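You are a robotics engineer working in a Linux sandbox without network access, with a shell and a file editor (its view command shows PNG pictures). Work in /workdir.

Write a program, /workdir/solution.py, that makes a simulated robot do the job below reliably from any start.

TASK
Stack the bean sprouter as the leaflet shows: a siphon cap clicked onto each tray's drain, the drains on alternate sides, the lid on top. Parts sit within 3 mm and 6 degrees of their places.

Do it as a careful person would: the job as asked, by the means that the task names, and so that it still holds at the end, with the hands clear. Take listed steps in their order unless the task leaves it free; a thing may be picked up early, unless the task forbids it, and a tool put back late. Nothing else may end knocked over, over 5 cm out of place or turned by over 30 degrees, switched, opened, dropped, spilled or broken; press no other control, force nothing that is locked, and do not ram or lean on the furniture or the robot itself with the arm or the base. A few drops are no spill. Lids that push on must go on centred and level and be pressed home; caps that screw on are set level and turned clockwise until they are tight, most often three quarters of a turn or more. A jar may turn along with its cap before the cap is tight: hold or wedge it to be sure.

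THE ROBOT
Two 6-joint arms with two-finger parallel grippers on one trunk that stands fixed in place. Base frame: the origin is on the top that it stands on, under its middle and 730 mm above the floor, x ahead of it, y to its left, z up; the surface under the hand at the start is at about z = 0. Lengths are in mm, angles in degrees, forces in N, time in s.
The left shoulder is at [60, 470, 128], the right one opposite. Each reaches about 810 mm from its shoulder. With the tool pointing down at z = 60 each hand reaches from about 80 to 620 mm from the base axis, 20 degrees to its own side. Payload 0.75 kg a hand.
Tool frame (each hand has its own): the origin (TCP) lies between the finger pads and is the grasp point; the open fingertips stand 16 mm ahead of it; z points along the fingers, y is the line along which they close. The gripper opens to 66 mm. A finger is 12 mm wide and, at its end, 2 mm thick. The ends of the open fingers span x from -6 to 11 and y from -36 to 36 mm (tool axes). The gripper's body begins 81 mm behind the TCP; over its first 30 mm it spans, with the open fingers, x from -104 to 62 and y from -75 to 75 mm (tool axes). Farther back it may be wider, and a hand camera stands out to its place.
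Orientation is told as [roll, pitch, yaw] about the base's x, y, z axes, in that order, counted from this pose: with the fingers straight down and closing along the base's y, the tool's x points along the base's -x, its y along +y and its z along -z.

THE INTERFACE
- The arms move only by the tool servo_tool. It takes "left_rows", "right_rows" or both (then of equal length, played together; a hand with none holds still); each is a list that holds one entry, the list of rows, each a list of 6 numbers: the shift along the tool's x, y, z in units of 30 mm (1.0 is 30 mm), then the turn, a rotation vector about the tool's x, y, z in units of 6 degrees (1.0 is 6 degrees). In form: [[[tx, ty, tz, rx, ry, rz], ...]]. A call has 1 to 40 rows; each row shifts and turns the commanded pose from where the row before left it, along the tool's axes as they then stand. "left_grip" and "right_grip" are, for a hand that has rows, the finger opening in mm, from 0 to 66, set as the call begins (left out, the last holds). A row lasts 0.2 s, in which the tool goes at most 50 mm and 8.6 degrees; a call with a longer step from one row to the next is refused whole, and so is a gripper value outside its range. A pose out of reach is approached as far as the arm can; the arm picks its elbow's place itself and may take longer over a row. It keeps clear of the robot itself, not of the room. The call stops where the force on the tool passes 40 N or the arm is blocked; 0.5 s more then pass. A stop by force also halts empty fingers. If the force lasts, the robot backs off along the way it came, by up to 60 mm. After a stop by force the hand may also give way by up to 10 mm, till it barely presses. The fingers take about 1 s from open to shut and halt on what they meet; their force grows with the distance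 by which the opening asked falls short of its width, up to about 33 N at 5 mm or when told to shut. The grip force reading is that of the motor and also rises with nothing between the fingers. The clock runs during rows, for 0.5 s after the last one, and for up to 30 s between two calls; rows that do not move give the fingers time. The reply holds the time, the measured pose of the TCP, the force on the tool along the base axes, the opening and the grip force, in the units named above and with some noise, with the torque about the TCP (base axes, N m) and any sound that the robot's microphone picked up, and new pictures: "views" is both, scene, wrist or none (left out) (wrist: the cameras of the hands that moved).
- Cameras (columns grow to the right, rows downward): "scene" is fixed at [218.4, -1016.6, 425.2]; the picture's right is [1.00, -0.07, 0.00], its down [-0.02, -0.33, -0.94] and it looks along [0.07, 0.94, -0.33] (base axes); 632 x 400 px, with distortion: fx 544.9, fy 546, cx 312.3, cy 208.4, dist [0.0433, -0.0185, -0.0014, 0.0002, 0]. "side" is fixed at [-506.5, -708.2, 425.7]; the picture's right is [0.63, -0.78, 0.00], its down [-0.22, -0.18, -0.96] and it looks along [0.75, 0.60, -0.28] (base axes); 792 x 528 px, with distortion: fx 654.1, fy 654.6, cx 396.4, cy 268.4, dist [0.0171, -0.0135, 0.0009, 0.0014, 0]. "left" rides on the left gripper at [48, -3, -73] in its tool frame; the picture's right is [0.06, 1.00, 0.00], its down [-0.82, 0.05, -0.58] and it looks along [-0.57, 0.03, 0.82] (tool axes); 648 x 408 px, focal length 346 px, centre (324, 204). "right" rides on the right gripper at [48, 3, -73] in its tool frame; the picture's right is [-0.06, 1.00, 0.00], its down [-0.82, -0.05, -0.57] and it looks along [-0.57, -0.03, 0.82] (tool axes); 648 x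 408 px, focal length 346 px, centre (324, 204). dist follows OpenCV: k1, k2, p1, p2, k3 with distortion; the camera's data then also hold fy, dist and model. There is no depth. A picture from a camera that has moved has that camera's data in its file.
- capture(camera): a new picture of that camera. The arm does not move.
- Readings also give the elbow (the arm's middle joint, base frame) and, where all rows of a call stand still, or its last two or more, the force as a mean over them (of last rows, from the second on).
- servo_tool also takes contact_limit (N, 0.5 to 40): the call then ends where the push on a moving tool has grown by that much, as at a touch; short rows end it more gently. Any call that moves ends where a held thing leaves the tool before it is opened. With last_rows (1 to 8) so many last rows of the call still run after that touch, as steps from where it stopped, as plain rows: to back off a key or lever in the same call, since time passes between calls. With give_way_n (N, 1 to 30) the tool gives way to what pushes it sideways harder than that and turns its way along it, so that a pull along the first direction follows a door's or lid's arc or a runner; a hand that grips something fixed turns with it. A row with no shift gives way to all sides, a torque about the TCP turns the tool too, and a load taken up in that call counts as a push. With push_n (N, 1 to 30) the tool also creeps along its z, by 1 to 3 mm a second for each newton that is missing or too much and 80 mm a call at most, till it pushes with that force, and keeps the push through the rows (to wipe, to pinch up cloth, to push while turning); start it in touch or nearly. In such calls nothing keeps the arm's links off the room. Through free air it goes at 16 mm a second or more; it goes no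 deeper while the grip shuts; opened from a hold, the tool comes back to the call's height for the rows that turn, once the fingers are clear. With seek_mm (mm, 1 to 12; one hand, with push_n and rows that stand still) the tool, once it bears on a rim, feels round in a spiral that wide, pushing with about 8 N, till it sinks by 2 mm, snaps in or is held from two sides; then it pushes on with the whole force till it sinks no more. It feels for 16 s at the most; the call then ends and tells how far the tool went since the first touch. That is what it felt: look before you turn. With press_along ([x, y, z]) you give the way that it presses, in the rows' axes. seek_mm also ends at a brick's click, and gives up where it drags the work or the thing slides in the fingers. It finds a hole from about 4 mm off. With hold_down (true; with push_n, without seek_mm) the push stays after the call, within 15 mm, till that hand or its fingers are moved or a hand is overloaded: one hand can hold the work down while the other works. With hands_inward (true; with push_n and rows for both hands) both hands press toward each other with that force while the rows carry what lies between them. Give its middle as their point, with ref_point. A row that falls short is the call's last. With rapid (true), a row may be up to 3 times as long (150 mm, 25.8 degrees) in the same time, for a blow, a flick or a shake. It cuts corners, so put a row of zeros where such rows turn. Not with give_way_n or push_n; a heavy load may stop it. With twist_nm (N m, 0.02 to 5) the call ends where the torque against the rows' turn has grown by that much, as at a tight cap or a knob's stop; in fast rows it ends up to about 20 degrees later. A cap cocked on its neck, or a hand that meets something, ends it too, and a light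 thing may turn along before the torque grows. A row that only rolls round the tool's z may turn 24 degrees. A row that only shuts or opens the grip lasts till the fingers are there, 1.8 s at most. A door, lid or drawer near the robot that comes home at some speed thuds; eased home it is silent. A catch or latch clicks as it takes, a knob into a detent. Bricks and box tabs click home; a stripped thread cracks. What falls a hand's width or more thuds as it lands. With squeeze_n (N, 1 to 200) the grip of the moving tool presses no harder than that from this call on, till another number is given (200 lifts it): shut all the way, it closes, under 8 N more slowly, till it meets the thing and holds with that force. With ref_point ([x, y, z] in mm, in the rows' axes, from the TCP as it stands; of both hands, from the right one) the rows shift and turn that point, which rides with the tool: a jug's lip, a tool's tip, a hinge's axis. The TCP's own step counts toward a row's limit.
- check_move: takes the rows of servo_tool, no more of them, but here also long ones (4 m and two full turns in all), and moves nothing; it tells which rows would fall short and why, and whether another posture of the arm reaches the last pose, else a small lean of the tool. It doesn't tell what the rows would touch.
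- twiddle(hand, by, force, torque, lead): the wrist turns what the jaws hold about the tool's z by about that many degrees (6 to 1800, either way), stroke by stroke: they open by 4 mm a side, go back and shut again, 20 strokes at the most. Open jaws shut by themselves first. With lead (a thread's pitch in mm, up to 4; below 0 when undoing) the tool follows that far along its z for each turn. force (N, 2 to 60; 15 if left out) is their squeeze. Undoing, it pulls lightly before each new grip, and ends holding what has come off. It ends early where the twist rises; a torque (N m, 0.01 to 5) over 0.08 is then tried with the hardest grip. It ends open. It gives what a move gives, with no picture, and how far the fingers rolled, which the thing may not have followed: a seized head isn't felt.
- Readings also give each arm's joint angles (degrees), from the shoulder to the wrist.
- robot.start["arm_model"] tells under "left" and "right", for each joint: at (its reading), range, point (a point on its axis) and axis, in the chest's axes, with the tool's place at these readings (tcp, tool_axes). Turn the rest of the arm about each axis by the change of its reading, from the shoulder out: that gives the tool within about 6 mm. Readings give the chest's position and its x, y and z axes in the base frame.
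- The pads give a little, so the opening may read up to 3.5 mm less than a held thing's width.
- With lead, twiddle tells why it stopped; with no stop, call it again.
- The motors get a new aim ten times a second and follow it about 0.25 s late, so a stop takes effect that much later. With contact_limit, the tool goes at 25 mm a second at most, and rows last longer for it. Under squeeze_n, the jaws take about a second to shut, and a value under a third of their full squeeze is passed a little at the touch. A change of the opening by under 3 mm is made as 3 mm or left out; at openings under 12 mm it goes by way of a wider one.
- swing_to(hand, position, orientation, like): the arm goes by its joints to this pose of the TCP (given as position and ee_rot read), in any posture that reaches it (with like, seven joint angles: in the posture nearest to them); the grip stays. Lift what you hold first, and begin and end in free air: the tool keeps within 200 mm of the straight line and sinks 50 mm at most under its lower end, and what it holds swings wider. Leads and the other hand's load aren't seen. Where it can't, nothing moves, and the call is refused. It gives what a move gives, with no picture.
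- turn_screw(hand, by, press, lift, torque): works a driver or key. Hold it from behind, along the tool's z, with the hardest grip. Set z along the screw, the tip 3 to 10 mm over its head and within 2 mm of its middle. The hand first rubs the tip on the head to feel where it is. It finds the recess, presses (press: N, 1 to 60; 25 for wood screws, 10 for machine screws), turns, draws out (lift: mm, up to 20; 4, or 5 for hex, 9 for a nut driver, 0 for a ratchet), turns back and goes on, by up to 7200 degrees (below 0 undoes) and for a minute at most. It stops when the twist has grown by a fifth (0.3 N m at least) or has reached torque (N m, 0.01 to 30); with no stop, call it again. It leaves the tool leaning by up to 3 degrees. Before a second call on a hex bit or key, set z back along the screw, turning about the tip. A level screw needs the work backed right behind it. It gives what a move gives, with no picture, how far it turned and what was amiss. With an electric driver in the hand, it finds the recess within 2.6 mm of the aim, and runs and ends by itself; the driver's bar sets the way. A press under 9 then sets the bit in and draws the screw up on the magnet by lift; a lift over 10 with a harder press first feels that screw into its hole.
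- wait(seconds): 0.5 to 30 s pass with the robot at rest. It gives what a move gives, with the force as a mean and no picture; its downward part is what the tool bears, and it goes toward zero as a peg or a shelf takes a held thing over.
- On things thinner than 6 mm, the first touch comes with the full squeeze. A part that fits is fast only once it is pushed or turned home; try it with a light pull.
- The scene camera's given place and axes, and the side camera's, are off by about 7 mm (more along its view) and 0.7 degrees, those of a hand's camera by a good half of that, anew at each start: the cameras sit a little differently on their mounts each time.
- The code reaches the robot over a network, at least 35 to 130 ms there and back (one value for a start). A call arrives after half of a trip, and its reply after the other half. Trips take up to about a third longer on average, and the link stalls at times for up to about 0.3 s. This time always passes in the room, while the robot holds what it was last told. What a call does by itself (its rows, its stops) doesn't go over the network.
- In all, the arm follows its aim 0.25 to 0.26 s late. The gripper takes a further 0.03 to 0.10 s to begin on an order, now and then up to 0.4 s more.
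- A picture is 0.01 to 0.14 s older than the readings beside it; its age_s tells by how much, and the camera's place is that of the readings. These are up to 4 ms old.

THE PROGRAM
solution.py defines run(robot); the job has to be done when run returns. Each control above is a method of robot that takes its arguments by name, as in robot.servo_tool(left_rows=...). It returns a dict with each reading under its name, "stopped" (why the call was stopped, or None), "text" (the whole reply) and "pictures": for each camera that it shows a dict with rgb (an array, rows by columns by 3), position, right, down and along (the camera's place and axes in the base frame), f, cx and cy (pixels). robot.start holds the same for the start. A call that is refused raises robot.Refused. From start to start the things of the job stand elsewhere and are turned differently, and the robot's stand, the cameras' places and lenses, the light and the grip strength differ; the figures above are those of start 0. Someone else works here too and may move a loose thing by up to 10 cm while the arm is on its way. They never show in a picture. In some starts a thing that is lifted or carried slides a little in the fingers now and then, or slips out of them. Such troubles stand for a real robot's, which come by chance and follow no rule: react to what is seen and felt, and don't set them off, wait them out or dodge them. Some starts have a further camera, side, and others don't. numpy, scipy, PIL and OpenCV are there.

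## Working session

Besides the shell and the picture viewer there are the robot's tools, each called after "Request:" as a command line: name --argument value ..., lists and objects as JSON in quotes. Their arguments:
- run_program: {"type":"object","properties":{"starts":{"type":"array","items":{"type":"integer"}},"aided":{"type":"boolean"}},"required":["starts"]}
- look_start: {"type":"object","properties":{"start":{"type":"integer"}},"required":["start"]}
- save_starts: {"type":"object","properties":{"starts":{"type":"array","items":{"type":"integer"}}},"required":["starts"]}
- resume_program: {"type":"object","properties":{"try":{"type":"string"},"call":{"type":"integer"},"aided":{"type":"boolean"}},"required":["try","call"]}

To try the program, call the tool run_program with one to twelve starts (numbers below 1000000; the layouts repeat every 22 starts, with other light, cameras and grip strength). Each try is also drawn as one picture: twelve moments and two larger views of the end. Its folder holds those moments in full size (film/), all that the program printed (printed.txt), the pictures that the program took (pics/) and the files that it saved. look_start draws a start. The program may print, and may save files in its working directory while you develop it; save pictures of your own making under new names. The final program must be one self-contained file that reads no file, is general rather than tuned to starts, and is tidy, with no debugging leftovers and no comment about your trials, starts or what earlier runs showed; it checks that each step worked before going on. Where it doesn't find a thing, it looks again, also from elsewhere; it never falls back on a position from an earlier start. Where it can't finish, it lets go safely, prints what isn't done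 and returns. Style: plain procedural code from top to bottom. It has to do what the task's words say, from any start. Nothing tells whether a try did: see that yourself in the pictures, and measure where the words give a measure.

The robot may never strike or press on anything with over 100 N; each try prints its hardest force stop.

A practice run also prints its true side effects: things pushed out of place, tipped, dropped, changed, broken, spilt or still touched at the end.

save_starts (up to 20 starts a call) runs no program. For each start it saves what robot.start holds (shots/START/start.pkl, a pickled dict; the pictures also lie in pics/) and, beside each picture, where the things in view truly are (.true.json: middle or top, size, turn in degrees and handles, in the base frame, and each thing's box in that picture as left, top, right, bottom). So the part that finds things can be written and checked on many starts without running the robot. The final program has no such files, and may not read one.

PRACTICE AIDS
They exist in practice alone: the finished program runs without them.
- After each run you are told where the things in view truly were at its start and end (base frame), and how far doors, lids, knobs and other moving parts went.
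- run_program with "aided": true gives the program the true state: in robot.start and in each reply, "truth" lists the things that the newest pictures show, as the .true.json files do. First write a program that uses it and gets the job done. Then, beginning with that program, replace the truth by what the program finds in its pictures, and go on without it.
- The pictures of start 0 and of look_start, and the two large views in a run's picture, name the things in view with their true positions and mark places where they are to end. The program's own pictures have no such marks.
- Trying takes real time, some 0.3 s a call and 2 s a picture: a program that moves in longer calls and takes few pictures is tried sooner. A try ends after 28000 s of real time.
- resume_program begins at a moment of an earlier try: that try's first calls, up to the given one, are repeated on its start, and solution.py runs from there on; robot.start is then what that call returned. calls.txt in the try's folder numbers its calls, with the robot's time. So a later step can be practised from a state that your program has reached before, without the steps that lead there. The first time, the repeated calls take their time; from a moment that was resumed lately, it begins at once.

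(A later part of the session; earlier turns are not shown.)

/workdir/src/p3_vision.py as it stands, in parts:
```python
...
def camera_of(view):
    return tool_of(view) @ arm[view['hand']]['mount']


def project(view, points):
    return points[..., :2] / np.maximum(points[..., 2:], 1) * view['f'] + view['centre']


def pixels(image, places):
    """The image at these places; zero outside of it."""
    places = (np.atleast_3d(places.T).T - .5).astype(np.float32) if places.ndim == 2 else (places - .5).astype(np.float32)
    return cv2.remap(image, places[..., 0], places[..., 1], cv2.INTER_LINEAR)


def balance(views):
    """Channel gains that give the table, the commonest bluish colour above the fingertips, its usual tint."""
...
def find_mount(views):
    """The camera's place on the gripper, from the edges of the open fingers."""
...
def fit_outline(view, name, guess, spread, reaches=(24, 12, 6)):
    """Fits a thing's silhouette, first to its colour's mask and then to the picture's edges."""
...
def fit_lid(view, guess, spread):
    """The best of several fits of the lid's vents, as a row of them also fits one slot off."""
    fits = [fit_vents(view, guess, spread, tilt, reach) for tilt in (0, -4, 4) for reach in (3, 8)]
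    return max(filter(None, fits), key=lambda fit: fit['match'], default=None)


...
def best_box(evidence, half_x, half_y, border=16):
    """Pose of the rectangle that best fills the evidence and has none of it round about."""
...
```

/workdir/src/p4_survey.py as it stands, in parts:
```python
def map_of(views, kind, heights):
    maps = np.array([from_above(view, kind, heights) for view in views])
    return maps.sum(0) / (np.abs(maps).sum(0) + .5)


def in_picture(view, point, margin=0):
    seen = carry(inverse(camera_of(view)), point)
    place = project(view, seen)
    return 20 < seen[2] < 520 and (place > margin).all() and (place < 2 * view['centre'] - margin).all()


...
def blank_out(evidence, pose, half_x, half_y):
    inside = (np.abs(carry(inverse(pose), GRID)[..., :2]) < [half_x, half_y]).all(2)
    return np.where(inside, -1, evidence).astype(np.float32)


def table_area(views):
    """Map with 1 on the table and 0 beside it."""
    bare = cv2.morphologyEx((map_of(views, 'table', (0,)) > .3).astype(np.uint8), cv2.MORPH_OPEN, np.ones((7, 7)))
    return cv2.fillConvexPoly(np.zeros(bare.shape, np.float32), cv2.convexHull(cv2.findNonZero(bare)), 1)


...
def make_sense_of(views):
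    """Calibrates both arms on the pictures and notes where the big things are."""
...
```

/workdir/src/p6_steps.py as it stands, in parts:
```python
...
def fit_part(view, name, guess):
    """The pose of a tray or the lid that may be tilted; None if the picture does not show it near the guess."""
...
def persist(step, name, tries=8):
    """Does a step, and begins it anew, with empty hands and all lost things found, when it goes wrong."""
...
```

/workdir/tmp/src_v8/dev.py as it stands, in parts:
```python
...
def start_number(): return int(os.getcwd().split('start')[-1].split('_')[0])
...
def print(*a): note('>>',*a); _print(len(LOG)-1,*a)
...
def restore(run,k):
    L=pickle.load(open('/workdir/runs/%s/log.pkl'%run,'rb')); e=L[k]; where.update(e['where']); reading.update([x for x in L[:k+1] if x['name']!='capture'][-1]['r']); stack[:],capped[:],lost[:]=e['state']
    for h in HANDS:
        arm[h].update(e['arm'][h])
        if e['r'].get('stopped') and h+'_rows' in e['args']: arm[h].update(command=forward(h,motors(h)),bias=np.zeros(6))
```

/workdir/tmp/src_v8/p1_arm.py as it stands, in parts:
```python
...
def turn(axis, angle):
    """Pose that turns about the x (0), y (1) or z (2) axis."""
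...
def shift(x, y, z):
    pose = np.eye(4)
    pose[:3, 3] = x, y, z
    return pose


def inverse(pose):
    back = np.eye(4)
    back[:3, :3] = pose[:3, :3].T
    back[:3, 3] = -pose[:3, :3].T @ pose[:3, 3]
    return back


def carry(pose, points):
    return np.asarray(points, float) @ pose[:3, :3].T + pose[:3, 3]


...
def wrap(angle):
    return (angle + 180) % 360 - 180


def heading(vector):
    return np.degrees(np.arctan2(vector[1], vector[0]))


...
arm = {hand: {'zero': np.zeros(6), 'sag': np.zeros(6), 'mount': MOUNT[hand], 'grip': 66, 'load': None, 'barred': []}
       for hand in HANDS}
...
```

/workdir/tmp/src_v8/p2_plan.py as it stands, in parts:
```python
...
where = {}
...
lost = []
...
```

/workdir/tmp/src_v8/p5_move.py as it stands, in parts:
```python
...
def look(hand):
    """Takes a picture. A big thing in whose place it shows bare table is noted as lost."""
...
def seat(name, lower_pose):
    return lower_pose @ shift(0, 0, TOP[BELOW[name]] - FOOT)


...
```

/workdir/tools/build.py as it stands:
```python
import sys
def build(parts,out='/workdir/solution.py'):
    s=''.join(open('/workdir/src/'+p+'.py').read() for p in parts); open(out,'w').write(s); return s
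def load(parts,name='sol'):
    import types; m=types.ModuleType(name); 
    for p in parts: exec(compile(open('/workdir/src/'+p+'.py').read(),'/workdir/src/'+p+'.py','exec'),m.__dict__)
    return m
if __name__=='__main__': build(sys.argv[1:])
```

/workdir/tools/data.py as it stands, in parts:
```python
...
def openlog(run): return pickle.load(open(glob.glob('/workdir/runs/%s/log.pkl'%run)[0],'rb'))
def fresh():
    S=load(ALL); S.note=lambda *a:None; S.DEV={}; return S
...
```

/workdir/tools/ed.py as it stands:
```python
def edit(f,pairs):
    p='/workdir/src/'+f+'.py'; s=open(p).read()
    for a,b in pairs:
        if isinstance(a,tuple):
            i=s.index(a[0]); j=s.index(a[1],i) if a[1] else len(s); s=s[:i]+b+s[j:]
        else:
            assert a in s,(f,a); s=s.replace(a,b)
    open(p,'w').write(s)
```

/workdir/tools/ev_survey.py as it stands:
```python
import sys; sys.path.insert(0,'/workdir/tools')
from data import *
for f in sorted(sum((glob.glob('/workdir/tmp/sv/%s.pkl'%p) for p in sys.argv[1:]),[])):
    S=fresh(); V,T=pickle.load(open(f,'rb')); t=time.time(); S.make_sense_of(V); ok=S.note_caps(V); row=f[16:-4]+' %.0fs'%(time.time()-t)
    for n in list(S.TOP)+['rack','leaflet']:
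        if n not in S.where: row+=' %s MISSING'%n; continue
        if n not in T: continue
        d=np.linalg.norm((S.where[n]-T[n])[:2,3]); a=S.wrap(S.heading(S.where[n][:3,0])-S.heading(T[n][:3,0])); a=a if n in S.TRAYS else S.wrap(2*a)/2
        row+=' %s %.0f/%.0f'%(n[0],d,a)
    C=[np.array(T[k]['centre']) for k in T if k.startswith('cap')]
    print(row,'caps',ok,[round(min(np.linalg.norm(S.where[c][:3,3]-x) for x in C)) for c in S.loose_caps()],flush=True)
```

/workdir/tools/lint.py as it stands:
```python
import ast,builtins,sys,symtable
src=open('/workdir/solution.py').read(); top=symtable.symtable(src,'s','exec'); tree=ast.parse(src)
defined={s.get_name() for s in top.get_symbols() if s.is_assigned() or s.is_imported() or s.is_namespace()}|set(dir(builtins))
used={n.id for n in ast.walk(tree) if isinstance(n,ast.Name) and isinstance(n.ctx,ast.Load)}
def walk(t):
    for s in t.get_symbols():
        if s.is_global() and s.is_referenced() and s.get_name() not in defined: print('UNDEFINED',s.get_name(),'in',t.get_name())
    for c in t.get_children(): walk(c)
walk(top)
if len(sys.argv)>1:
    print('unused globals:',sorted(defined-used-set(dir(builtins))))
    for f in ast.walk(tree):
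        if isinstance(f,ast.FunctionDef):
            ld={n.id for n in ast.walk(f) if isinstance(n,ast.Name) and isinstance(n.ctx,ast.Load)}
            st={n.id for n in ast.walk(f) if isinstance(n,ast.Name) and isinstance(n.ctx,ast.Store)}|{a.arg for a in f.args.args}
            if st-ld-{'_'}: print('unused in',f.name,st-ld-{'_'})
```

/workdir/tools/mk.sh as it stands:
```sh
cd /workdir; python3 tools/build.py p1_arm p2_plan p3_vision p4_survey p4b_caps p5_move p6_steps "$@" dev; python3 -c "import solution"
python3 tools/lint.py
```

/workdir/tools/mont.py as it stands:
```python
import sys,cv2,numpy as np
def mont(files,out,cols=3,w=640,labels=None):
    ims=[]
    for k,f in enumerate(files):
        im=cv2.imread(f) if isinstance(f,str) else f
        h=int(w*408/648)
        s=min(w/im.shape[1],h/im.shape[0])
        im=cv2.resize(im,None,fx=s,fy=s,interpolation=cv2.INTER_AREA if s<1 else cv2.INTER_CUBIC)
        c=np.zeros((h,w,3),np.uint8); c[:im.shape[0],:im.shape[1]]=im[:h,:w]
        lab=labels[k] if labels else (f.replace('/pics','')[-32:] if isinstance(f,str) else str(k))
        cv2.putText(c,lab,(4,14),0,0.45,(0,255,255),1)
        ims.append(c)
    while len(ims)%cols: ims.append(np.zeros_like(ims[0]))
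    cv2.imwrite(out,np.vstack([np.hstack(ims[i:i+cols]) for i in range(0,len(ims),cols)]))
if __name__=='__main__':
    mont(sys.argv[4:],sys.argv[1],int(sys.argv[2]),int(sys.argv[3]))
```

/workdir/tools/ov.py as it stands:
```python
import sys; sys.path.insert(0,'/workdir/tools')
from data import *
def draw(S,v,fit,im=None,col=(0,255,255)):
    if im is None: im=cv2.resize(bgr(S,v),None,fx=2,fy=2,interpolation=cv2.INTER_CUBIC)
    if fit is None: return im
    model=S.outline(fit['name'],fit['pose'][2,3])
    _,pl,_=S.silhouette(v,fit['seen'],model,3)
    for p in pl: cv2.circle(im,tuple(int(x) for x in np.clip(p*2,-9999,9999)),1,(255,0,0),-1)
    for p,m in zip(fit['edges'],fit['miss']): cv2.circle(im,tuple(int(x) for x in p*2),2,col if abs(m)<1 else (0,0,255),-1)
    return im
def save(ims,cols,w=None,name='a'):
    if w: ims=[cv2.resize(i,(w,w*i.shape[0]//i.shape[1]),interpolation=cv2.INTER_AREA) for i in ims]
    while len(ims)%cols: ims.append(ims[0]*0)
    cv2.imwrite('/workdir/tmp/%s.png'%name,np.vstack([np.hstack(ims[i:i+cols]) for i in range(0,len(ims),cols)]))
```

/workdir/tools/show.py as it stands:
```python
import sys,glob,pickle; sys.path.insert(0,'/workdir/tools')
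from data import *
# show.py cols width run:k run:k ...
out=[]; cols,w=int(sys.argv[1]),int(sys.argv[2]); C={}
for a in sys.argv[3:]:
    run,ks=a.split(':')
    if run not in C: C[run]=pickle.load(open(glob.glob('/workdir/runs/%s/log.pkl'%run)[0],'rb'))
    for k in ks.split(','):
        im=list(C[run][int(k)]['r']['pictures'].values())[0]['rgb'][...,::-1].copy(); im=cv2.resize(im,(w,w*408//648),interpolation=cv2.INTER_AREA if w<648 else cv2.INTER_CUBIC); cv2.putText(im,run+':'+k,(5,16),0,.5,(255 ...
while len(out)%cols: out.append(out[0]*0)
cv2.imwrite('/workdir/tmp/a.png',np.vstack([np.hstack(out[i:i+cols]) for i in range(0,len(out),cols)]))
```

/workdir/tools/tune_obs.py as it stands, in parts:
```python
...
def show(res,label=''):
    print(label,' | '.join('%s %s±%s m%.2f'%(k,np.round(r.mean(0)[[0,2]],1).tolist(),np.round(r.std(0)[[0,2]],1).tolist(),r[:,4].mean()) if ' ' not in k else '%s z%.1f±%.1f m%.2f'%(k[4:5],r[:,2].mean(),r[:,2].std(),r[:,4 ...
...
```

View /workdir/tmp/a.png

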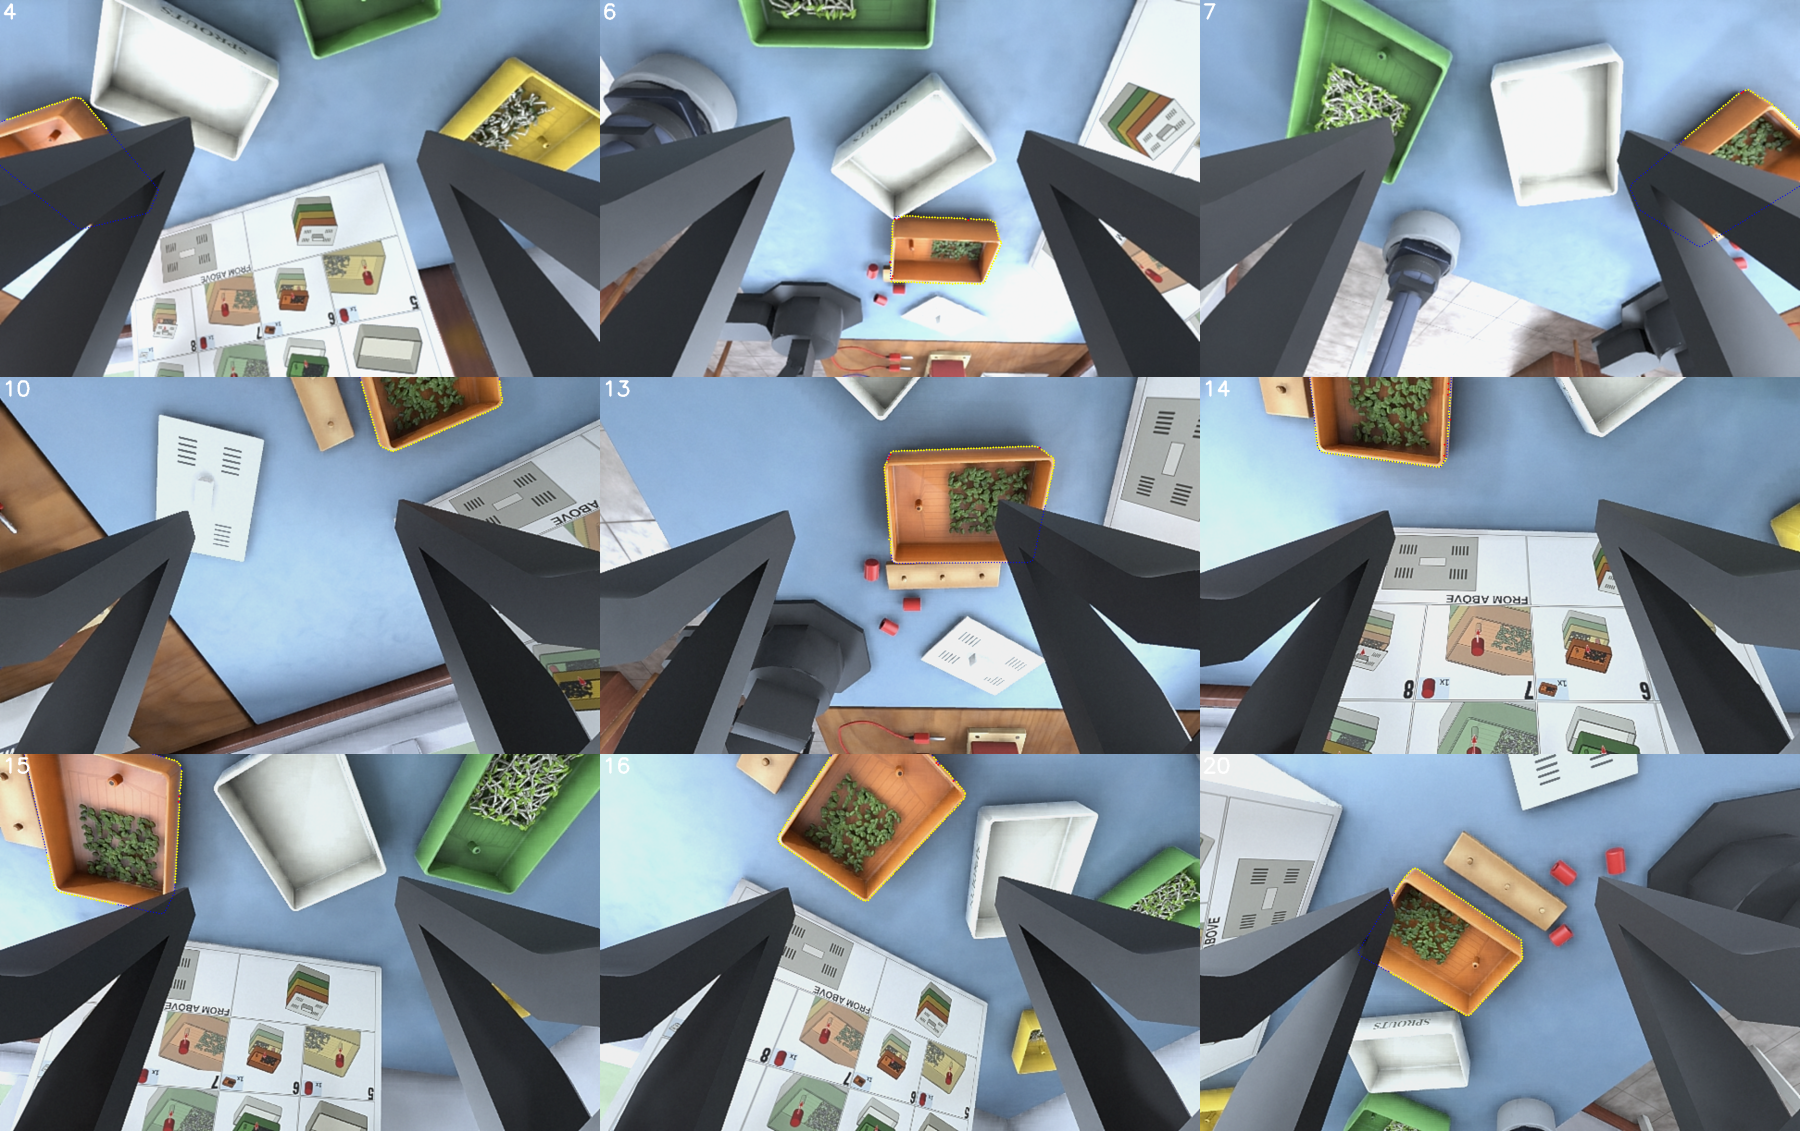

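```bash
cd /workdir; export OMP_NUM_THREADS=1; cat > tmp/t.py <<'E'
import sys; sys.path.insert(0,'/workdir/tools')
from ov import *
for f in sorted(glob.glob('tmp/sv/*.pkl')):
    S=fresh(); V,T=pickle.load(open(f,'rb'))
    for h in S.HANDS:
        own=[v for v in V if v['hand']==h]; S.arm[h]['gain']=S.balance(own); S.arm[h]['mount']=S.find_mount(own)
    area=S.table_area(V); row=f[7:-4]
    tb=S.map_of(V,'table',(8,45))
    for n in S.TRAYS:
        ev=S.map_of(V,n,(8,45)); r=[]
        bare=np.maximum(S.map_of(V,'table',(8,)),S.map_of(V,'table',(45,)))
        for e in (ev,(ev-bare)/2):
            g=S.best_box(np.where(area>0,e,-.5).astype(np.float32),75,55)
            r.append('%3.0f/%3.0f'%(np.linalg.norm((g-T[n])[:2,3]),S.wrap(2*(S.heading(g[:3,0])-S.heading(T[n][:3,0])))/2))
        row+='  '+n[0]+' '+' '.join(r)
    print(row,flush=True)
E
python3 tmp/t.py
```

```text
023_start10  g  12/  6  12/  6  y   6/  2   6/  2  o  16/  0  16/  0
023_start2  g  17/ -1  17/  5  y  12/ -3  12/ -3  o  23/  8  23/  8
023_start3  g  12/ -1  12/ -1  y   8/  0   8/  0  o  18/  5  18/  5
023_start4  g   2/ -1   2/ -1  y  14/ -1  14/ -1  o   5/  2   6/  2
023_start5  g  13/  2  13/  2  y  15/  5  15/  5  o   5/  0   5/  0
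023_start7  g  13/  0  13/  0  y  12/  6  12/  6  o  22/ -1  22/ -1
023_start8  g   7/ -4   7/ -4  y   9/ -4   9/ -4  o  10/ -1  10/ -1
023_start9  g  19/  0  19/  0  y  21/ -2  21/ -2  o   4/ -5   4/  1
027_start0  g  14/  0  14/  0  y  14/ -2  14/ -2  o  21/  2  21/  2
027_start1  g  13/  6  13/  6  y  17/  1  17/  1  o  14/  1  14/  1
027_start11  g  13/  0  11/  0  y   5/  5   5/  5  o  24/ -1  24/ -7
027_start12  g  28/ -1  28/ -1  y  25/  2  24/  2  o   4/  0   4/  0
027_start13  g  20/  0  20/  0  y  18/  1  22/  1  o  13/  1  13/  1
027_start14  g  11/  5  11/  5  y   5/  5   5/  5  o  18/  5  21/  5
027_start15  g  35/  0  34/  6  y  29/  0  29/  0  o  14/ -5  14/ -5
027_start6  g  24/  4  24/  4  y  29/ -4  29/ -4  o   7/ -6   7/ -6
031_start26  g   2/ -1   2/ -1  y  14/ -1  12/ -1  o   6/  2   6/  2
031_start35  g  20/  0  20/  0  y  19/  1  22/  1  o  13/  1  13/  1
031_start38  g  16/  1  16/  1  y  20/  0  18/  0  o  13/ -5  16/ -5
031_start39  g   9/  0   9/  0  y  19/  0  14/  0  o  22/ -2  24/ -2
031_start40  g   5/  1   5/  1  y   6/  1   6/  1  o   4/  1   2/  1
031_start41  g   5/  3   5/  3  y   5/ -2   5/ -2  o  11/ -1  11/ -1
031_start42  g  17/ -1  17/ -1  y  18/ -4  18/ -4  o  21/  0  21/  0
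031_start43  g   9/ -1   9/ -1  y   9/ -6   6/  0  o   6/  3   9/  3
032_start35  g  20/  0  20/  0  y  23/  1  22/  1  o  13/  1  13/  1
032_start41  g   5/  3   5/  3  y   1/  4   5/ -2  o  11/ -1  11/ -1
032_start44  g  14/  0  14/  0  y  14/ -2  14/ -2  o  21/  2  21/  2
032_start45  g  13/  6  13/  6  y  17/  1  17/  1  o  14/  1  14/  1
032_start46  g  17/ -1  17/ -1  y  12/ -3   8/  3  o  18/  2  21/  8
032_start47  g  12/ -1  12/ -1  y   7/  0   7/  0  o  15/ -1  15/ -1
032_start49  g  12/  2  12/  2  y  15/  5  15/  5  o   5/  0   5/  0
032_start53  g  19/  0  19/  0  y  21/ -2  21/ -2  o   4/ -5   4/  1
032_start56  g  24/  5  28/ -1  y  24/  2  24/  2  o   5/  0   5/  0
032_start59  g  35/  0  35/  0  y  29/  0  29/  0  o  10/ -5  10/ -5
032_start61  g   9/  0   9/  0  y  15/  0  15/  0  o  22/ -2  26/ -2
032_start65  g  10/ -1  10/ -1  y   6/  0   6/  0  o   6/  4   6/  4
033_start70  g   6/ -1   6/ -1  y  11/ -1  12/ -1  o   6/  2   6/  2
033_start72  g  24/  4  24/  4  y  29/ -4  29/ -4  o   7/ -6   7/ -6
033_start73  g  11/  0  11/  0  y  14/  0  12/  0  o  22/ -1  22/ -1
033_start74  g   9/ -4   9/ -4  y  11/ -4  11/ -4  o   7/ -1   7/ -1
033_start76  g  12/  6  12/  6  y  10/  2  10/  2  o  16/  0  16/  0
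033_start77  g  11/  0  11/  0  y   9/  5   5/  5  o  24/ -7  24/ -7
033_start79  g  20/  0  20/  0  y  18/  1  22/  1  o  13/  1  13/  1
033_start80  g  15/  5  10/  5  y   5/  5   1/  5  o  21/  5  18/  5
033_start82  g  16/  1  16/  1  y  20/  0  18/  0  o  13/ -5  13/ -5
033_start84  g   5/  1   5/  1  y   6/  1   6/  1  o   2/  1   2/  1
033_start85  g   5/  3   5/  3  y   2/  4   2/  4  o  16/ -1  10/ -1
033_start86  g  19/ -1  19/ -1  y  18/ -4  18/ -4  o  21/  0  24/  0
034_start100  g  28/ -1  28/ -1  y  25/  8  24/  2  o   9/  0   5/  0
034_start103  g  35/  0  34/  0  y  29/  0  29/  0  o  14/ -5  14/ -5
034_start70  g   6/ -1   6/ -1  y  11/  5  14/ -1  o   5/  2   6/  2
034_start77  g  13/  0  11/  0  y   9/  5   5/  5  o  24/ -7  24/ -7
034_start79  g  20/  0  20/  0  y  18/  1  18/  1  o  13/  1  13/  1
034_start84  g   5/  1   5/  1  y   6/  1   6/  1  o   2/  1   2/  1
034_start88  g  14/  0  14/  0  y  14/ -2  14/ -2  o  21/  2  21/  2
034_start89  g  13/  6  13/  6  y  17/  1  17/  1  o  14/  1  14/  1
034_start90  g  20/ -1  20/ -1  y  12/ -3   9/ -3  o  19/-88  23/  2
034_start91  g  12/ -1  12/ -1  y   7/  0   7/  0  o  18/  5  18/  5
034_start93  g  12/  2  12/  2  y  15/  5  15/  5  o   5/  0   5/  0
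034_start97  g  19/  0  19/  0  y  21/ -2  21/ -2  o   4/ -5   4/  1
037_start104  g  16/  1  16/  1  y  20/  0  20/  0  o  13/ -5  13/  1
037_start105  g   9/  0   9/  0  y  19/  0  19/  0  o  26/ -2  24/ -2
037_start106  g   4/  1   4/  1  y   6/  1   6/  1  o   6/  1   6/  1
037_start107  g   5/  3   5/  3  y   1/  4   5/ -2  o  14/ -1  11/ -1
037_start108  g  19/ -1  19/ -1  y  18/ -4  18/ -4  o  25/  6  21/  0
037_start109  g   9/ -1   9/ -1  y   6/  0   6/  0  o   6/ -3   6/  3
037_start114  g   6/ -1   6/ -1  y   9/ -1  12/ -1  o   6/  2   6/  2
037_start116  g  29/ -2  25/ -2  y  29/ -4  29/ -4  o   6/ -6   6/ -6
037_start117  g  11/  0  11/  0  y  12/  6  12/  6  o  22/ -1  22/ -1
037_start118  g   7/ -4   7/ -4  y   9/ -4   9/ -4  o  10/ -1  10/ -1
037_start120  g  12/  6  12/  6  y  10/  2  10/  2  o  18/  0  18/  0
037_start124  g  11/  5  13/  5  y   5/  5   3/  5  o  18/  5  18/  5
```

```bash
cd /workdir; export OMP_NUM_THREADS=1; cat > tmp/e.py <<'E'
import sys; sys.path.insert(0,'/workdir/tools')
from ed import edit
edit('p4_survey',[("""    best = .5, None, []
    for _ in range(3):
        guess = shift(0, 0, z) @ best_box(evidence, 75, 55)
        evidence = blank_out(evidence, guess, 75, 55)
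        fits""","""    best, guesses = (.5, None, []), []
    for _ in range(3):
        guesses.append(shift(0, 0, z) @ best_box(evidence, 75, 55))
        evidence = blank_out(evidence, guesses[-1], 75, 55)
    for guess in guesses + [guesses[0] @ turn(2, 90)]:
        fits""")])
E
python3 tmp/e.py; python3 tools/ev_survey.py '02*' '034_start90' > tmp/sv_new1.txt & python3 tools/ev_survey.py '03[12]*' > tmp/sv_new2.txt; wait; sort tmp/sv_new1.txt tmp/sv_new2.txt | cut -c5-; cat src/x_lid.py; cat tmp/resume.txt
```

```text
start10 7s d 2/-0 g 3/0 y 4/0 o 1/0 l 0/-1 r 3/0 l 7/2 caps True [2, 3, 2]
start2 7s d 3/1 g 3/0 y 5/1 o 3/1 l 1/-0 r 2/0 l 10/2 caps True [3, 3, 3]
start3 7s d 6/1 g 6/1 y 4/1 o 8/1 l 10/0 r 6/0 l 10/-2 caps True [8, 8, 8]
start4 7s d 2/-0 g 3/-0 y 2/-0 o 0/-0 l 3/-1 r 3/0 l 4/1 caps True [2, 2, 2]
start5 7s d 5/-0 g 6/-0 y 5/-1 o 3/-0 l 4/-0 r 3/0 l 8/0 caps True [6, 2, 5]
start7 7s d 6/0 g 4/1 y 4/1 o 6/0 l 7/0 r 6/0 l 8/3 caps True [5, 5, 7]
start8 7s d 6/0 g 3/1 y 3/0 o 6/0 l 7/0 r 9/-2 l 5/2 caps True [7, 6, 7]
start9 6s d 4/0 g 4/-0 y 4/0 o 4/0 lid MISSING r 3/0 l 9/1 caps True [4, 4, 3]
start0 6s d 7/1 g 7/0 y 7/0 o 8/0 l 9/0 r 8/0 l 14/2 caps True [8, 8, 9]
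start1 6s d 6/1 g 5/1 y 3/0 o 6/0 l 10/1 r 9/-1 l 9/-1 caps True [8, 8, 8]
start11 7s d 5/-0 g 2/-1 y 1/-1 o 7/-1 l 11/-1 r 10/2 l 5/-2 caps True [8, 5, 10]
start12 7s d 8/-1 g 9/-0 y 7/-0 o 7/0 l 5/-1 r 6/0 l 14/-2 caps True [7, 7, 6]
start13 7s d 3/-1 g 3/-0 y 5/-0 o 3/-1 l 6/-0 r 3/0 l 8/3 caps True [1, 6, 3]
start14 7s d 2/1 g 5/0 y 7/1 o 5/1 l 8/1 r 8/0 l 11/0 caps True [7, 7, 6]
start15 7s d 6/1 g 8/1 y 14/1 o 5/1 l 9/1 r 6/4 l 9/2 caps True [5, 7, 6]
start6 7s d 2/-0 g 4/-1 y 5/-1 o 0/-0 l 5/-0 r 3/0 l 4/0 caps True [3, 5, 3]
start26 7s d 2/-0 g 2/-0 y 3/-0 o 1/-0 l 5/-1 r 3/0 l 7/1 caps True [2, 2, 1]
start35 7s d 2/-1 g 3/-0 y 4/-0 o 2/-1 l 5/-0 r 3/0 l 8/-3 caps True [1, 5, 3]
start38 7s d 5/0 g 5/0 y 8/0 o 4/-0 l 7/0 r 7/-1 l 3/2 caps True [4, 7, 6]
start39 6s d 5/-0 g 3/-1 y 7/-1 o 5/-1 l 9/-1 r 3/-4 l 12/-3 caps True [8, 3, 4]
start40 7s d 3/1 g 2/1 y 4/1 o 4/0 l 5/0 r 6/3 l 8/2 caps True [3, 4, 3]
start41 7s d 3/0 g 2/0 y 3/0 o 2/0 l 2/0 r 0/-2 l 9/-2 caps True [4, 4, 4]
start42 7s d 4/0 g 3/-0 y 3/0 o 4/1 l 3/1 r 3/0 l 6/2 caps True [4, 3, 5]
start43 7s d 6/-1 g 8/-1 y 7/-0 o 6/-1 l 6/-0 r 3/0 l 12/-2 caps True [4, 7, 3]
start35 7s d 2/-1 g 3/-0 y 3/-0 o 2/-1 l 5/-0 r 3/0 l 8/-3 caps True [1, 4, 3]
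start41 6s d 3/0 g 1/0 y 3/1 o 2/0 l 3/0 r 4/-2 l 9/-2 caps True [4, 4, 5]
start44 7s d 7/1 g 7/0 y 7/0 o 9/0 l 10/0 r 8/0 l 11/2 caps True [7, 7, 9]
start45 6s d 7/1 g 6/1 y 3/0 o 7/0 l 10/0 r 9/-1 l 9/-1 caps True [8, 8, 9]
start46 6s d 3/0 g 4/0 y 6/1 o 2/1 l 2/-0 r 2/0 l 6/3 caps True [3, 3, 4]
start47 7s d 7/0 g 7/1 y 6/0 o 8/1 l 10/0 r 10/0 l 10/-2 caps True [9, 9, 9]
start49 6s d 5/-0 g 5/-0 y 5/-1 o 3/-0 l 5/-0 r 3/0 l 8/0 caps True [6, 2, 5]
start53 7s d 6/0 g 6/-0 y 5/0 o 6/0 l 4/0 r 6/0 l 9/1 caps True [5, 5, 5]
start56 7s d 9/-1 g 10/-0 y 9/-0 o 9/-0 l 6/-1 r 7/0 l 15/-2 caps True [8, 8, 7]
start59 7s d 6/1 g 8/1 y 14/1 o 6/1 l 10/1 r 6/4 l 9/2 caps True [5, 7, 6]
start61 6s d 5/-0 g 2/-1 y 7/-1 o 6/-1 l 10/-1 r 6/-4 l 12/-3 caps True [10, 5, 5]
start65 6s d 6/-1 g 6/-1 y 6/-0 o 5/0 l 6/-0 r 3/0 l 12/-2 caps True [4, 4, 8]
start90 7s d 3/0 g 4/0 y 6/1 o 2/1 l 2/-0 r 2/0 l 6/3 caps True [3, 3, 3]
def run(r):
    global robot
    st=start_number(); src=open('/workdir/tmp/resume.txt').read().split()[0]+'_start%d'%st
    k=[int(l.split()[0]) for l in open('/workdir/runs/%s/notes.txt'%src) if '== put the lid' in l][0]
    robot=r; restore(src,k)
    persist(stack_up,'lid'); persist(lambda _:None,None)
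034
```

```bash
cd /workdir; export OMP_NUM_THREADS=1; cat > tmp/t.py <<'E'
import sys; sys.path.insert(0,'/workdir/tools')
from ov import *
S=fresh(); V,T=pickle.load(open('tmp/sv/023_start9.pkl','rb')); S.make_sense_of(V)
area=S.table_area(V); ev=S.map_of(V,'lid',(8,9)); ims=[]
def im(m): return cv2.cvtColor(cv2.resize(((m+1)*127).clip(0,255).astype(np.uint8),(1296,816),interpolation=0),cv2.COLOR_GRAY2BGR)
print(T['lid'][:2,3],T['dish'][:2,3]); e=ev.astype(np.float32)
for _ in range(5):
    g=S.best_box(e,75,55); e=S.blank_out(e,g,75,55); print(g[:2,3])
for i,v in enumerate(V):
    if S.in_picture(v,T['lid'][:3,3],-40):
        f=S.fit_outline(v,'lid',T['lid'],(8,8,4,1.5,1.5,5)); g=S.fit_lid(v,T['lid'],(8,8,4,1.5,1.5,5))
        print(i,v['hand'],f and (round(f['match'],2),round(f['whole'],2),f['pose'][:3,3]),g and (round(g['match'],2),g['pose'][:3,3]))
        if v['hand']=='right': ims.append(draw(S,v,f))
save([im(ev.T)]+ims,3,600)
E
python3 tmp/t.py
```

```text
[ 297. -446.] [267. -23.]
[268. -24.]
[ 492. -152.]
[508.  -4.]
[ 608. -108.]
[548. 144.]
4 left None None
7 left None None
10 right (np.float64(0.26), np.float64(0.14), array([ 292.11, -433.99,   -0.96])) (np.float64(0.7), array([ 299.8 , -447.5 ,    0.26]))
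11 right None (np.float64(0.91), array([ 298.67, -446.72,    0.49]))
12 right None (np.float64(0.71), array([ 299.1 , -446.17,   -0.55]))
13 right (np.float64(1.0), np.float64(1.0), array([ 300.29, -450.02,   -1.21])) (np.float64(0.96), array([ 299.34, -448.26,   -0.76]))
20 right None (np.float64(0.51), array([ 299.21, -445.7 ,   -2.2 ]))
```

View /workdir/tmp/a.png

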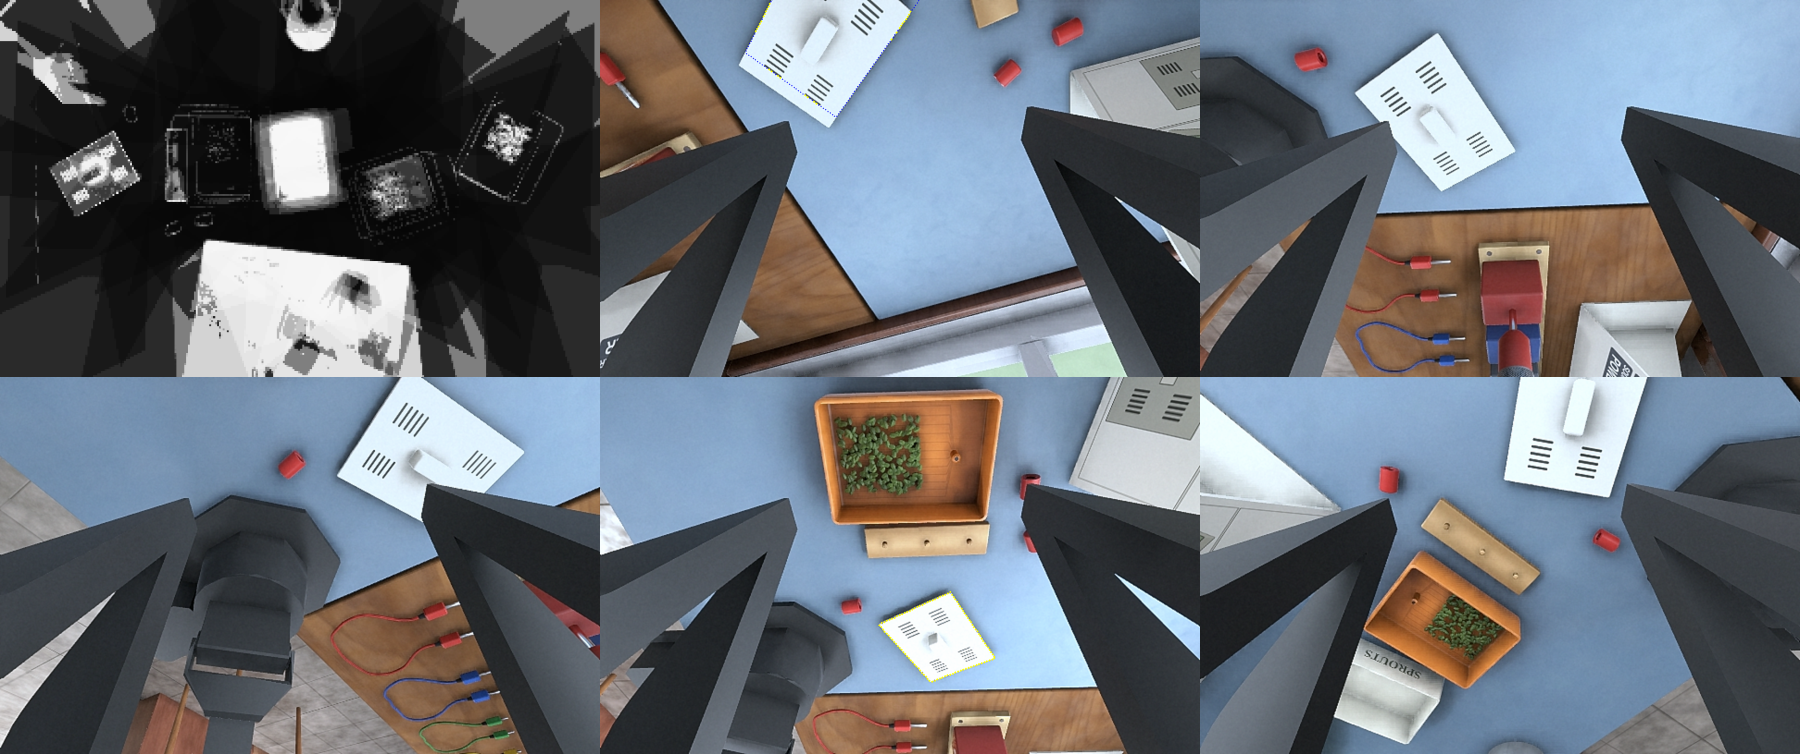

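```bash
cd /workdir; export OMP_NUM_THREADS=1; cat > tmp/t.py <<'E'
import sys; sys.path.insert(0,'/workdir/tools')
from ov import *
rows=[]
for f in sorted(glob.glob('tmp/sv/*.pkl')):
    S=fresh(); V,T=pickle.load(open(f,'rb'))
    for h in S.HANDS:
        own=[v for v in V if v['hand']==h]; S.arm[h]['gain']=S.balance(own)
        # bright things with vents: take the brightest unclipped neutral patches round the true lid and dish
        px=[]
        for v in own:
            for n,z in (('lid',10),('dish',8)):
                if S.in_picture(v,T[n][:3,3],60):
                    x,y=np.mgrid[-30:30:3.,-15:15:3.].reshape(2,-1); p=S.project(v,S.carry(S.inverse(S.camera_of(v))@T[n],np.c_[x,y,z+0*x]))
                    c=S.pixels(cv2.GaussianBlur(v['rgb'].astype(np.float32),(0,0),.8),p)[0]; c=c[c.min(1)>170]
                    if len(c)>100: px.append(np.median(c,0))
        if px:
            px=np.array(px); k=(px[:,2]-px[:,0]).argmax(); rows.append((px[k,2]-px[k,0],f[7:-4],h,px[k].round(),S.arm[h]['gain']))
for r in sorted(rows,key=lambda r:-r[0])[:16]: print(*r)
E
python3 tmp/t.py
```

```text
31.62909 031_start41 left [223. 247. 255.] [1.01 1.   1.05]
31.595825 032_start41 left [223. 247. 255.] [1.01 1.   1.05]
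19.496658 023_start9 right [229. 246. 249.] [1.   1.   1.04]
17.778824 037_start107 right [219. 226. 237.] [0.99 1.   0.98]
11.99057 027_start12 right [205. 210. 217.] [0.97 1.   1.01]
10.856293 023_start7 right [231. 241. 242.] [1.02 1.   1.04]
9.970108 032_start61 right [213. 221. 223.] [1.   1.   1.03]
7.572296 023_start3 right [245. 253. 253.] [1.   1.   1.06]
6.59375 037_start120 right [240. 243. 246.] [0.98 1.   1.01]
6.4691925 037_start117 right [220. 227. 227.] [1.   1.   1.04]
5.7492523 034_start97 left [239. 246. 244.] [1.   1.   1.06]
4.408783 033_start80 left [250. 252. 254.] [0.94 1.   1.07]
3.9718933 027_start13 right [237. 240. 241.] [0.97 1.   1.05]
3.034027 034_start97 right [245. 245. 248.] [0.96 1.   1.04]
2.371521 033_start70 left [216. 221. 218.] [0.97 1.   1.04]
2.1732483 023_start10 right [222. 231. 224.] [0.98 1.   1.1 ]
```

```bash
cd /workdir; export OMP_NUM_THREADS=1; cat > tmp/e.py <<'E'
import sys; sys.path.insert(0,'/workdir/tools')
from ed import edit
edit('p3_vision',[("""        red, _, blue = cv2.split(cv2.GaussianBlur(view['rgb'].astype(np.float32), (0, 0), .8))
        bleached = (blue > 245) * (blue - red)
""","""        red, green, _ = cv2.split(cv2.GaussianBlur(view['rgb'].astype(np.float32), (0, 0), .8))
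        bleached = (green > 249) * (green - red)
"""),("(bleached > 25)","(bleached > 30)"),("(bleached < 14)","(bleached < 20)"),
("""def round_drain(""",'''def fit_box(view, name, guess, spread, reaches=(24, 12, 6)):
    """Fits a tray, the dish or the lid by its outline, or by its vents a lid whose outline does not show."""
    fit = fit_outline(view, name, guess, spread, reaches)
    return fit_lid(view, guess, spread) if name == 'lid' and not (fit and fit['match'] > .5) else fit


def round_drain(''')])
edit('p4_survey',[("fits = [fit_outline(view, name, guess, spread, reaches) for","fits = [fit_box(view, name, guess, spread, reaches) for")])
edit('p6_steps',[("fit = fit_outline(view, name, where[name], (15, 15,","fit = fit_box(view, name, where[name], (15, 15,"),
("fit = fit_outline(look(hand), name, where[name], (8, 8, 2, 1, 1, 4)","fit = fit_box(look(hand), name, where[name], (8, 8, 2, 1, 1, 4)")])
E
python3 tmp/e.py; python3 tools/ev_survey.py '02*' '03[12]*' > tmp/sv_new1.txt & python3 tools/ev_survey.py '03[347]*' > tmp/sv_new2.txt; wait; sort tmp/sv_new1.txt tmp/sv_new2.txt > tmp/sv_new.txt; grep -E "MISS|False|start104|_start9 |start41|[0-9]{3}/" tmp/sv_new.txt; wc -l tmp/sv_new.txt; awk '{print $2}' tmp/sv_new.txt | sort | uniq -c; awk '{print $12}' tmp/sv_new.txt | tr '\n' ' '
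```

```text
023_start9 10s d 5/0 g 5/-0 y 4/0 o 6/0 l 5/0 r 6/0 l 9/1 caps True [5, 5, 4]
031_start41 11s d 3/0 g 1/0 y 2/0 o 2/0 l 2/0 r 0/-2 l 9/-2 caps True [3, 4, 4]
032_start41 11s d 3/0 g 1/0 y 2/0 o 2/0 l 3/0 r 4/-2 l 9/-2 caps True [3, 4, 5]
037_start104 11s d 5/0 g 4/0 y 6/0 o 4/-0 l 8/0 r 11/-1 l 3/2 caps True [3, 8, 7]
72 tmp/sv_new.txt
     41 10s
     18 11s
     13 9s
0/-1 1/-0 10/0 3/-1 4/-0 7/0 7/0 5/0 9/0 10/1 11/-1 5/-1 5/-0 8/1 9/1 5/-0 5/-1 5/-0 7/0 9/-1 5/0 2/0 3/1 6/-0 5/-0 3/0 10/0 10/0 2/-0 10/0 5/-0 4/0 6/-1 10/1 10/-1 6/-0 4/-1 5/-0 6/1 8/1 1/0 12/-1 4/-0 8/1 8/0 5/0 1/0 5/1 6/-0 10/1 3/-1 13/-1 5/-0 5/0 11/0 8/0 2/-0 9/-0 6/-0 5/0 8/0 10/-1 6/0 2/0 3/1 6/-0 4/-1 6/-0 5/0 7/0 1/0 6/1 
```

```bash
cd /workdir; export OMP_NUM_THREADS=1; sed -n '/stack the orange/,/click a cap into the orange/p' runs/037_start105/notes.txt | cut -c1-170; cat > tmp/t.py <<'E'
import sys; sys.path.insert(0,'/workdir/tools')
from data import *
for run in sys.argv[1:]:
  L=openlog(run); last={}
  for k,e in enumerate(L):
    for t in e['r'].get('truth') or []:
        if 'rack' in t['name']:
            c=np.array(t['centre'])
            if 'r' not in last or np.linalg.norm(c-last['r'])>1.5: print(run,k,c,t['yaw'],e.get('tag'))
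            last['r']=c
E
python3 tmp/t.py 037_start105 037_start118; sed -n '/^30[0-9]/,/^34[0-9]/p' runs/037_start107/notes.txt | cut -c1-170
```

```text
252 == stack the orange tray
256 look orange [ 1. -0.1 -0. -0.7 -0.4 0. ] 0.99 0.99 2.0
256 plan right 22 [ 0. -53.5 35. ] 0 3
259 above [-1.2 2.9 1.3 0.8 0.2 0.3] 1.0 0.36
266 grip orange 2.4 [-0.6 0.6 0.7]
268 ref [ 0.6 -0.9 0. -0.1 0.1 -0.1] 0.95 0.95
269 !! stopped in row 11 right hand: the held thing left the tool; the commanded pose is now th
269 >> Trying again: the right arm was stopped: stopped in row 11 right hand: the held thing left the tool; the commanded pose is now the measured one.
281 found orange [ 278.3 -270.4 7.4] 26.40597513002955 4.540248909122583 1.1063718211911806
283 >> Trying again: orange is not where it was.
293 found orange [ 279.8 -272.7 6.2] 26.24358964485047 4.815261978400706 1.509108564085317
295 look orange [ 1. 0.9 0.1 -0.4 0.2 0.2] 0.9 0.71 1.8
295 plan right 17 [ 0. 53.5 35. ] 0 3
298 above [1.1 3.5 1.7 0.8 0.2 0.5] 0.88 0.28
306 grip orange 2.4 [-1. -0.5 1.7]
308 ref [ 0.8 -1.3 0.5 0. -0. -0.1] 0.98 0.98
310 part [ 0.5 3.1 20.9 -0.5 -1.2 0.2] 0.86 'gap 22.9'
314 part [ 1.7 -1. 12.2 -0.5 0.3 0.2] 0.85 'gap 13.1'
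317 part [-0.3 0.4 14.3 0.1 1. 0.1] 0.84 'gap 15.7'
319 part [-0.2 0.3 3.3 0.2 -0.6 0.2] 0.85 'gap 4.2'
323 part [ 0.4 -1.4 0.6 -0.2 0.1 -0.3] 0.83 'gap 0.9'
326 part [ 0.3 -1.5 0.6 -0.4 0.3 -0.1] 0.87 'gap 1.4'
326 == click a cap into the orange tray
037_start105 0 [ 274. -294.    9.] -86.0 
037_start105 269 [ 276. -333.    9.] -99.0 set orange
037_start118 0 [ 219. -282.    9.] -106.0 
037_start118 273 [ 218. -289.    9.] -104.0 set orange
300 part [ 0.6 -2.4 13.1 -0.9 -0.2 -0.2] 0.84 'gap 14.2'
302 part [ 0.2 -3.7 5.8 -0.8 -0.4 -0.2] 0.89 'gap 7.1'
305 part [-0.9 -1.2 1.6 0.2 0.7 0.6] 0.77 'gap 2.6'
308 part [-1.1 -1.1 0.2 0.5 0.3 1.2] 0.82 'gap 1.0'
308 == click a cap into the orange tray
313 inspect cap2 [ 253.8 -212.2 12.8] [ 1.9 0.4 -2.8 0.5 -1.6 -0. ] vote 1.46 1.0
316 above cap [0. 0. 0.] axis 0 []
316 >> Trying again: cap2 is not where it was.
329 inspect cap0 [ 319.7 -146.1 7.5] [-3.1 -0.1 4.2 10.2 3.1 -5. ] vote -0.64 0.98
332 above cap [1.7 1.4 2.8] axis 14 'vote -0.00' 0.74
332 >> Trying again: cap0 is not where it was.
346 inspect cap0 [ 317.5 -146.5 8.2] [-1.7 1. -0.2 0.4 -2.3 -0. ] vote 1.63 0.97
```

```bash
cd /workdir; export OMP_NUM_THREADS=1; python3 tools/show.py 3 600 037_start107:313,316,329,332,346,349; cat > tmp/t.py <<'E'
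import sys; sys.path.insert(0,'/workdir/tools')
from data import *
L=openlog('037_start107')
for k in (0,313,316,329,332,346): print(k,[(t['centre'],t['tilt']) for t in L[k]['r']['truth'] if 'siphon' in t['name']])
E
python3 tmp/t.py
```

```text
0 [([364.0, -83.0, 9.0], 90), ([417.0, -254.0, 9.0], 90), ([252.0, -209.0, 9.0], 90)]
313 [([332.0, 5.0, 100.0], 0), ([243.0, 16.0, 60.0], 0), ([252.0, -210.0, 9.0], 88)]
316 [([332.0, 5.0, 100.0], 0), ([243.0, 16.0, 60.0], 0), ([316.0, -144.0, 9.0], 88)]
329 [([332.0, 5.0, 100.0], 0), ([243.0, 16.0, 60.0], 0), ([316.0, -144.0, 9.0], 88)]
332 [([332.0, 5.0, 100.0], 0), ([243.0, 16.0, 60.0], 0), ([316.0, -144.0, 9.0], 88)]
346 [([332.0, 5.0, 100.0], 0), ([243.0, 16.0, 60.0], 0), ([316.0, -144.0, 9.0], 88)]Traceback (most recent call last):
  File "/workdir/tools/show.py", line 9, in <module>
    im=list(C[run][int(k)]['r']['pictures'].values())[0]['rgb'][...,::-1].copy(); im=cv2.resize(im,(w,w*408//648),interpolation=cv2.INTER_AREA if w<648 else cv2.INTER_CUBIC); cv2.putText(im,run+':'+k,(5,16),0,.5,(255,255,255),2); cv2.putText(im,run+':'+k,(5,16),0,.5,(0,0,0),1); out.append(im)
       ~~~~~~~~~~~~~~~~~~~~~~~~~~~~~~~~~~~~~~~~~~~~~~^^^
IndexError: list index out of range
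```

View /workdir/tmp/a.png

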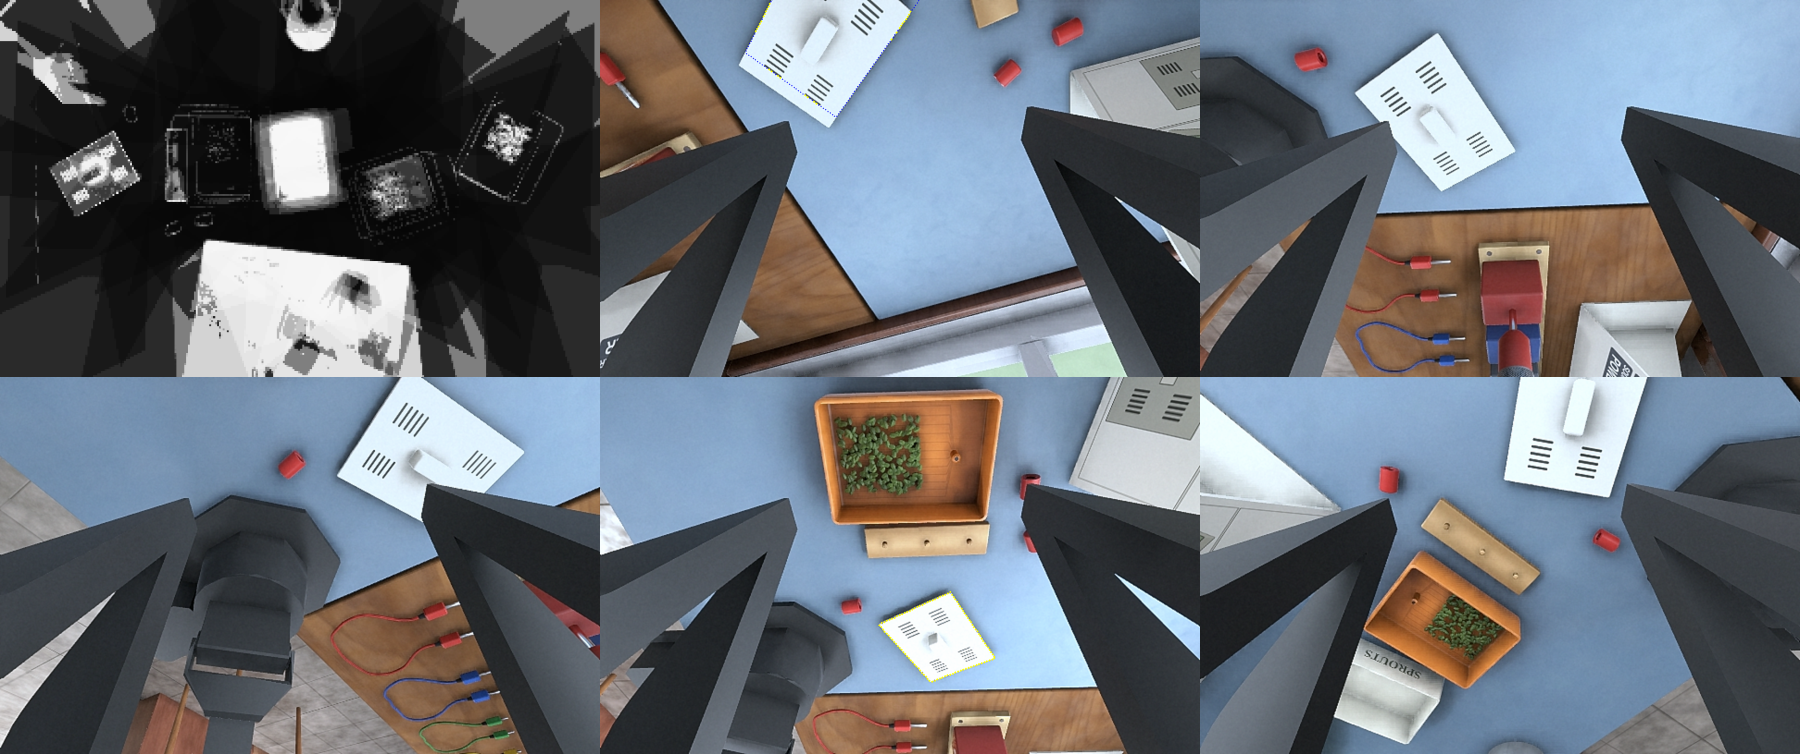

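```bash
cd /workdir; cat > src/x_relid.py <<'E'
def run(r):
    global robot
    st=start_number(); robot=r
    restore('037_start%d'%st,{120:542,118:458}[st])
    if st==120:
        DEV['goal']=seat('lid',where['orange'])
        where['lid']=fit_part(look('left'),'lid',where['lid'])
    else: lost.append('lid')
    persist(stack_up,'lid'); persist(lambda _:None,None)
E
sh tools/mk.sh x_relid
```

```text
(no output)
```

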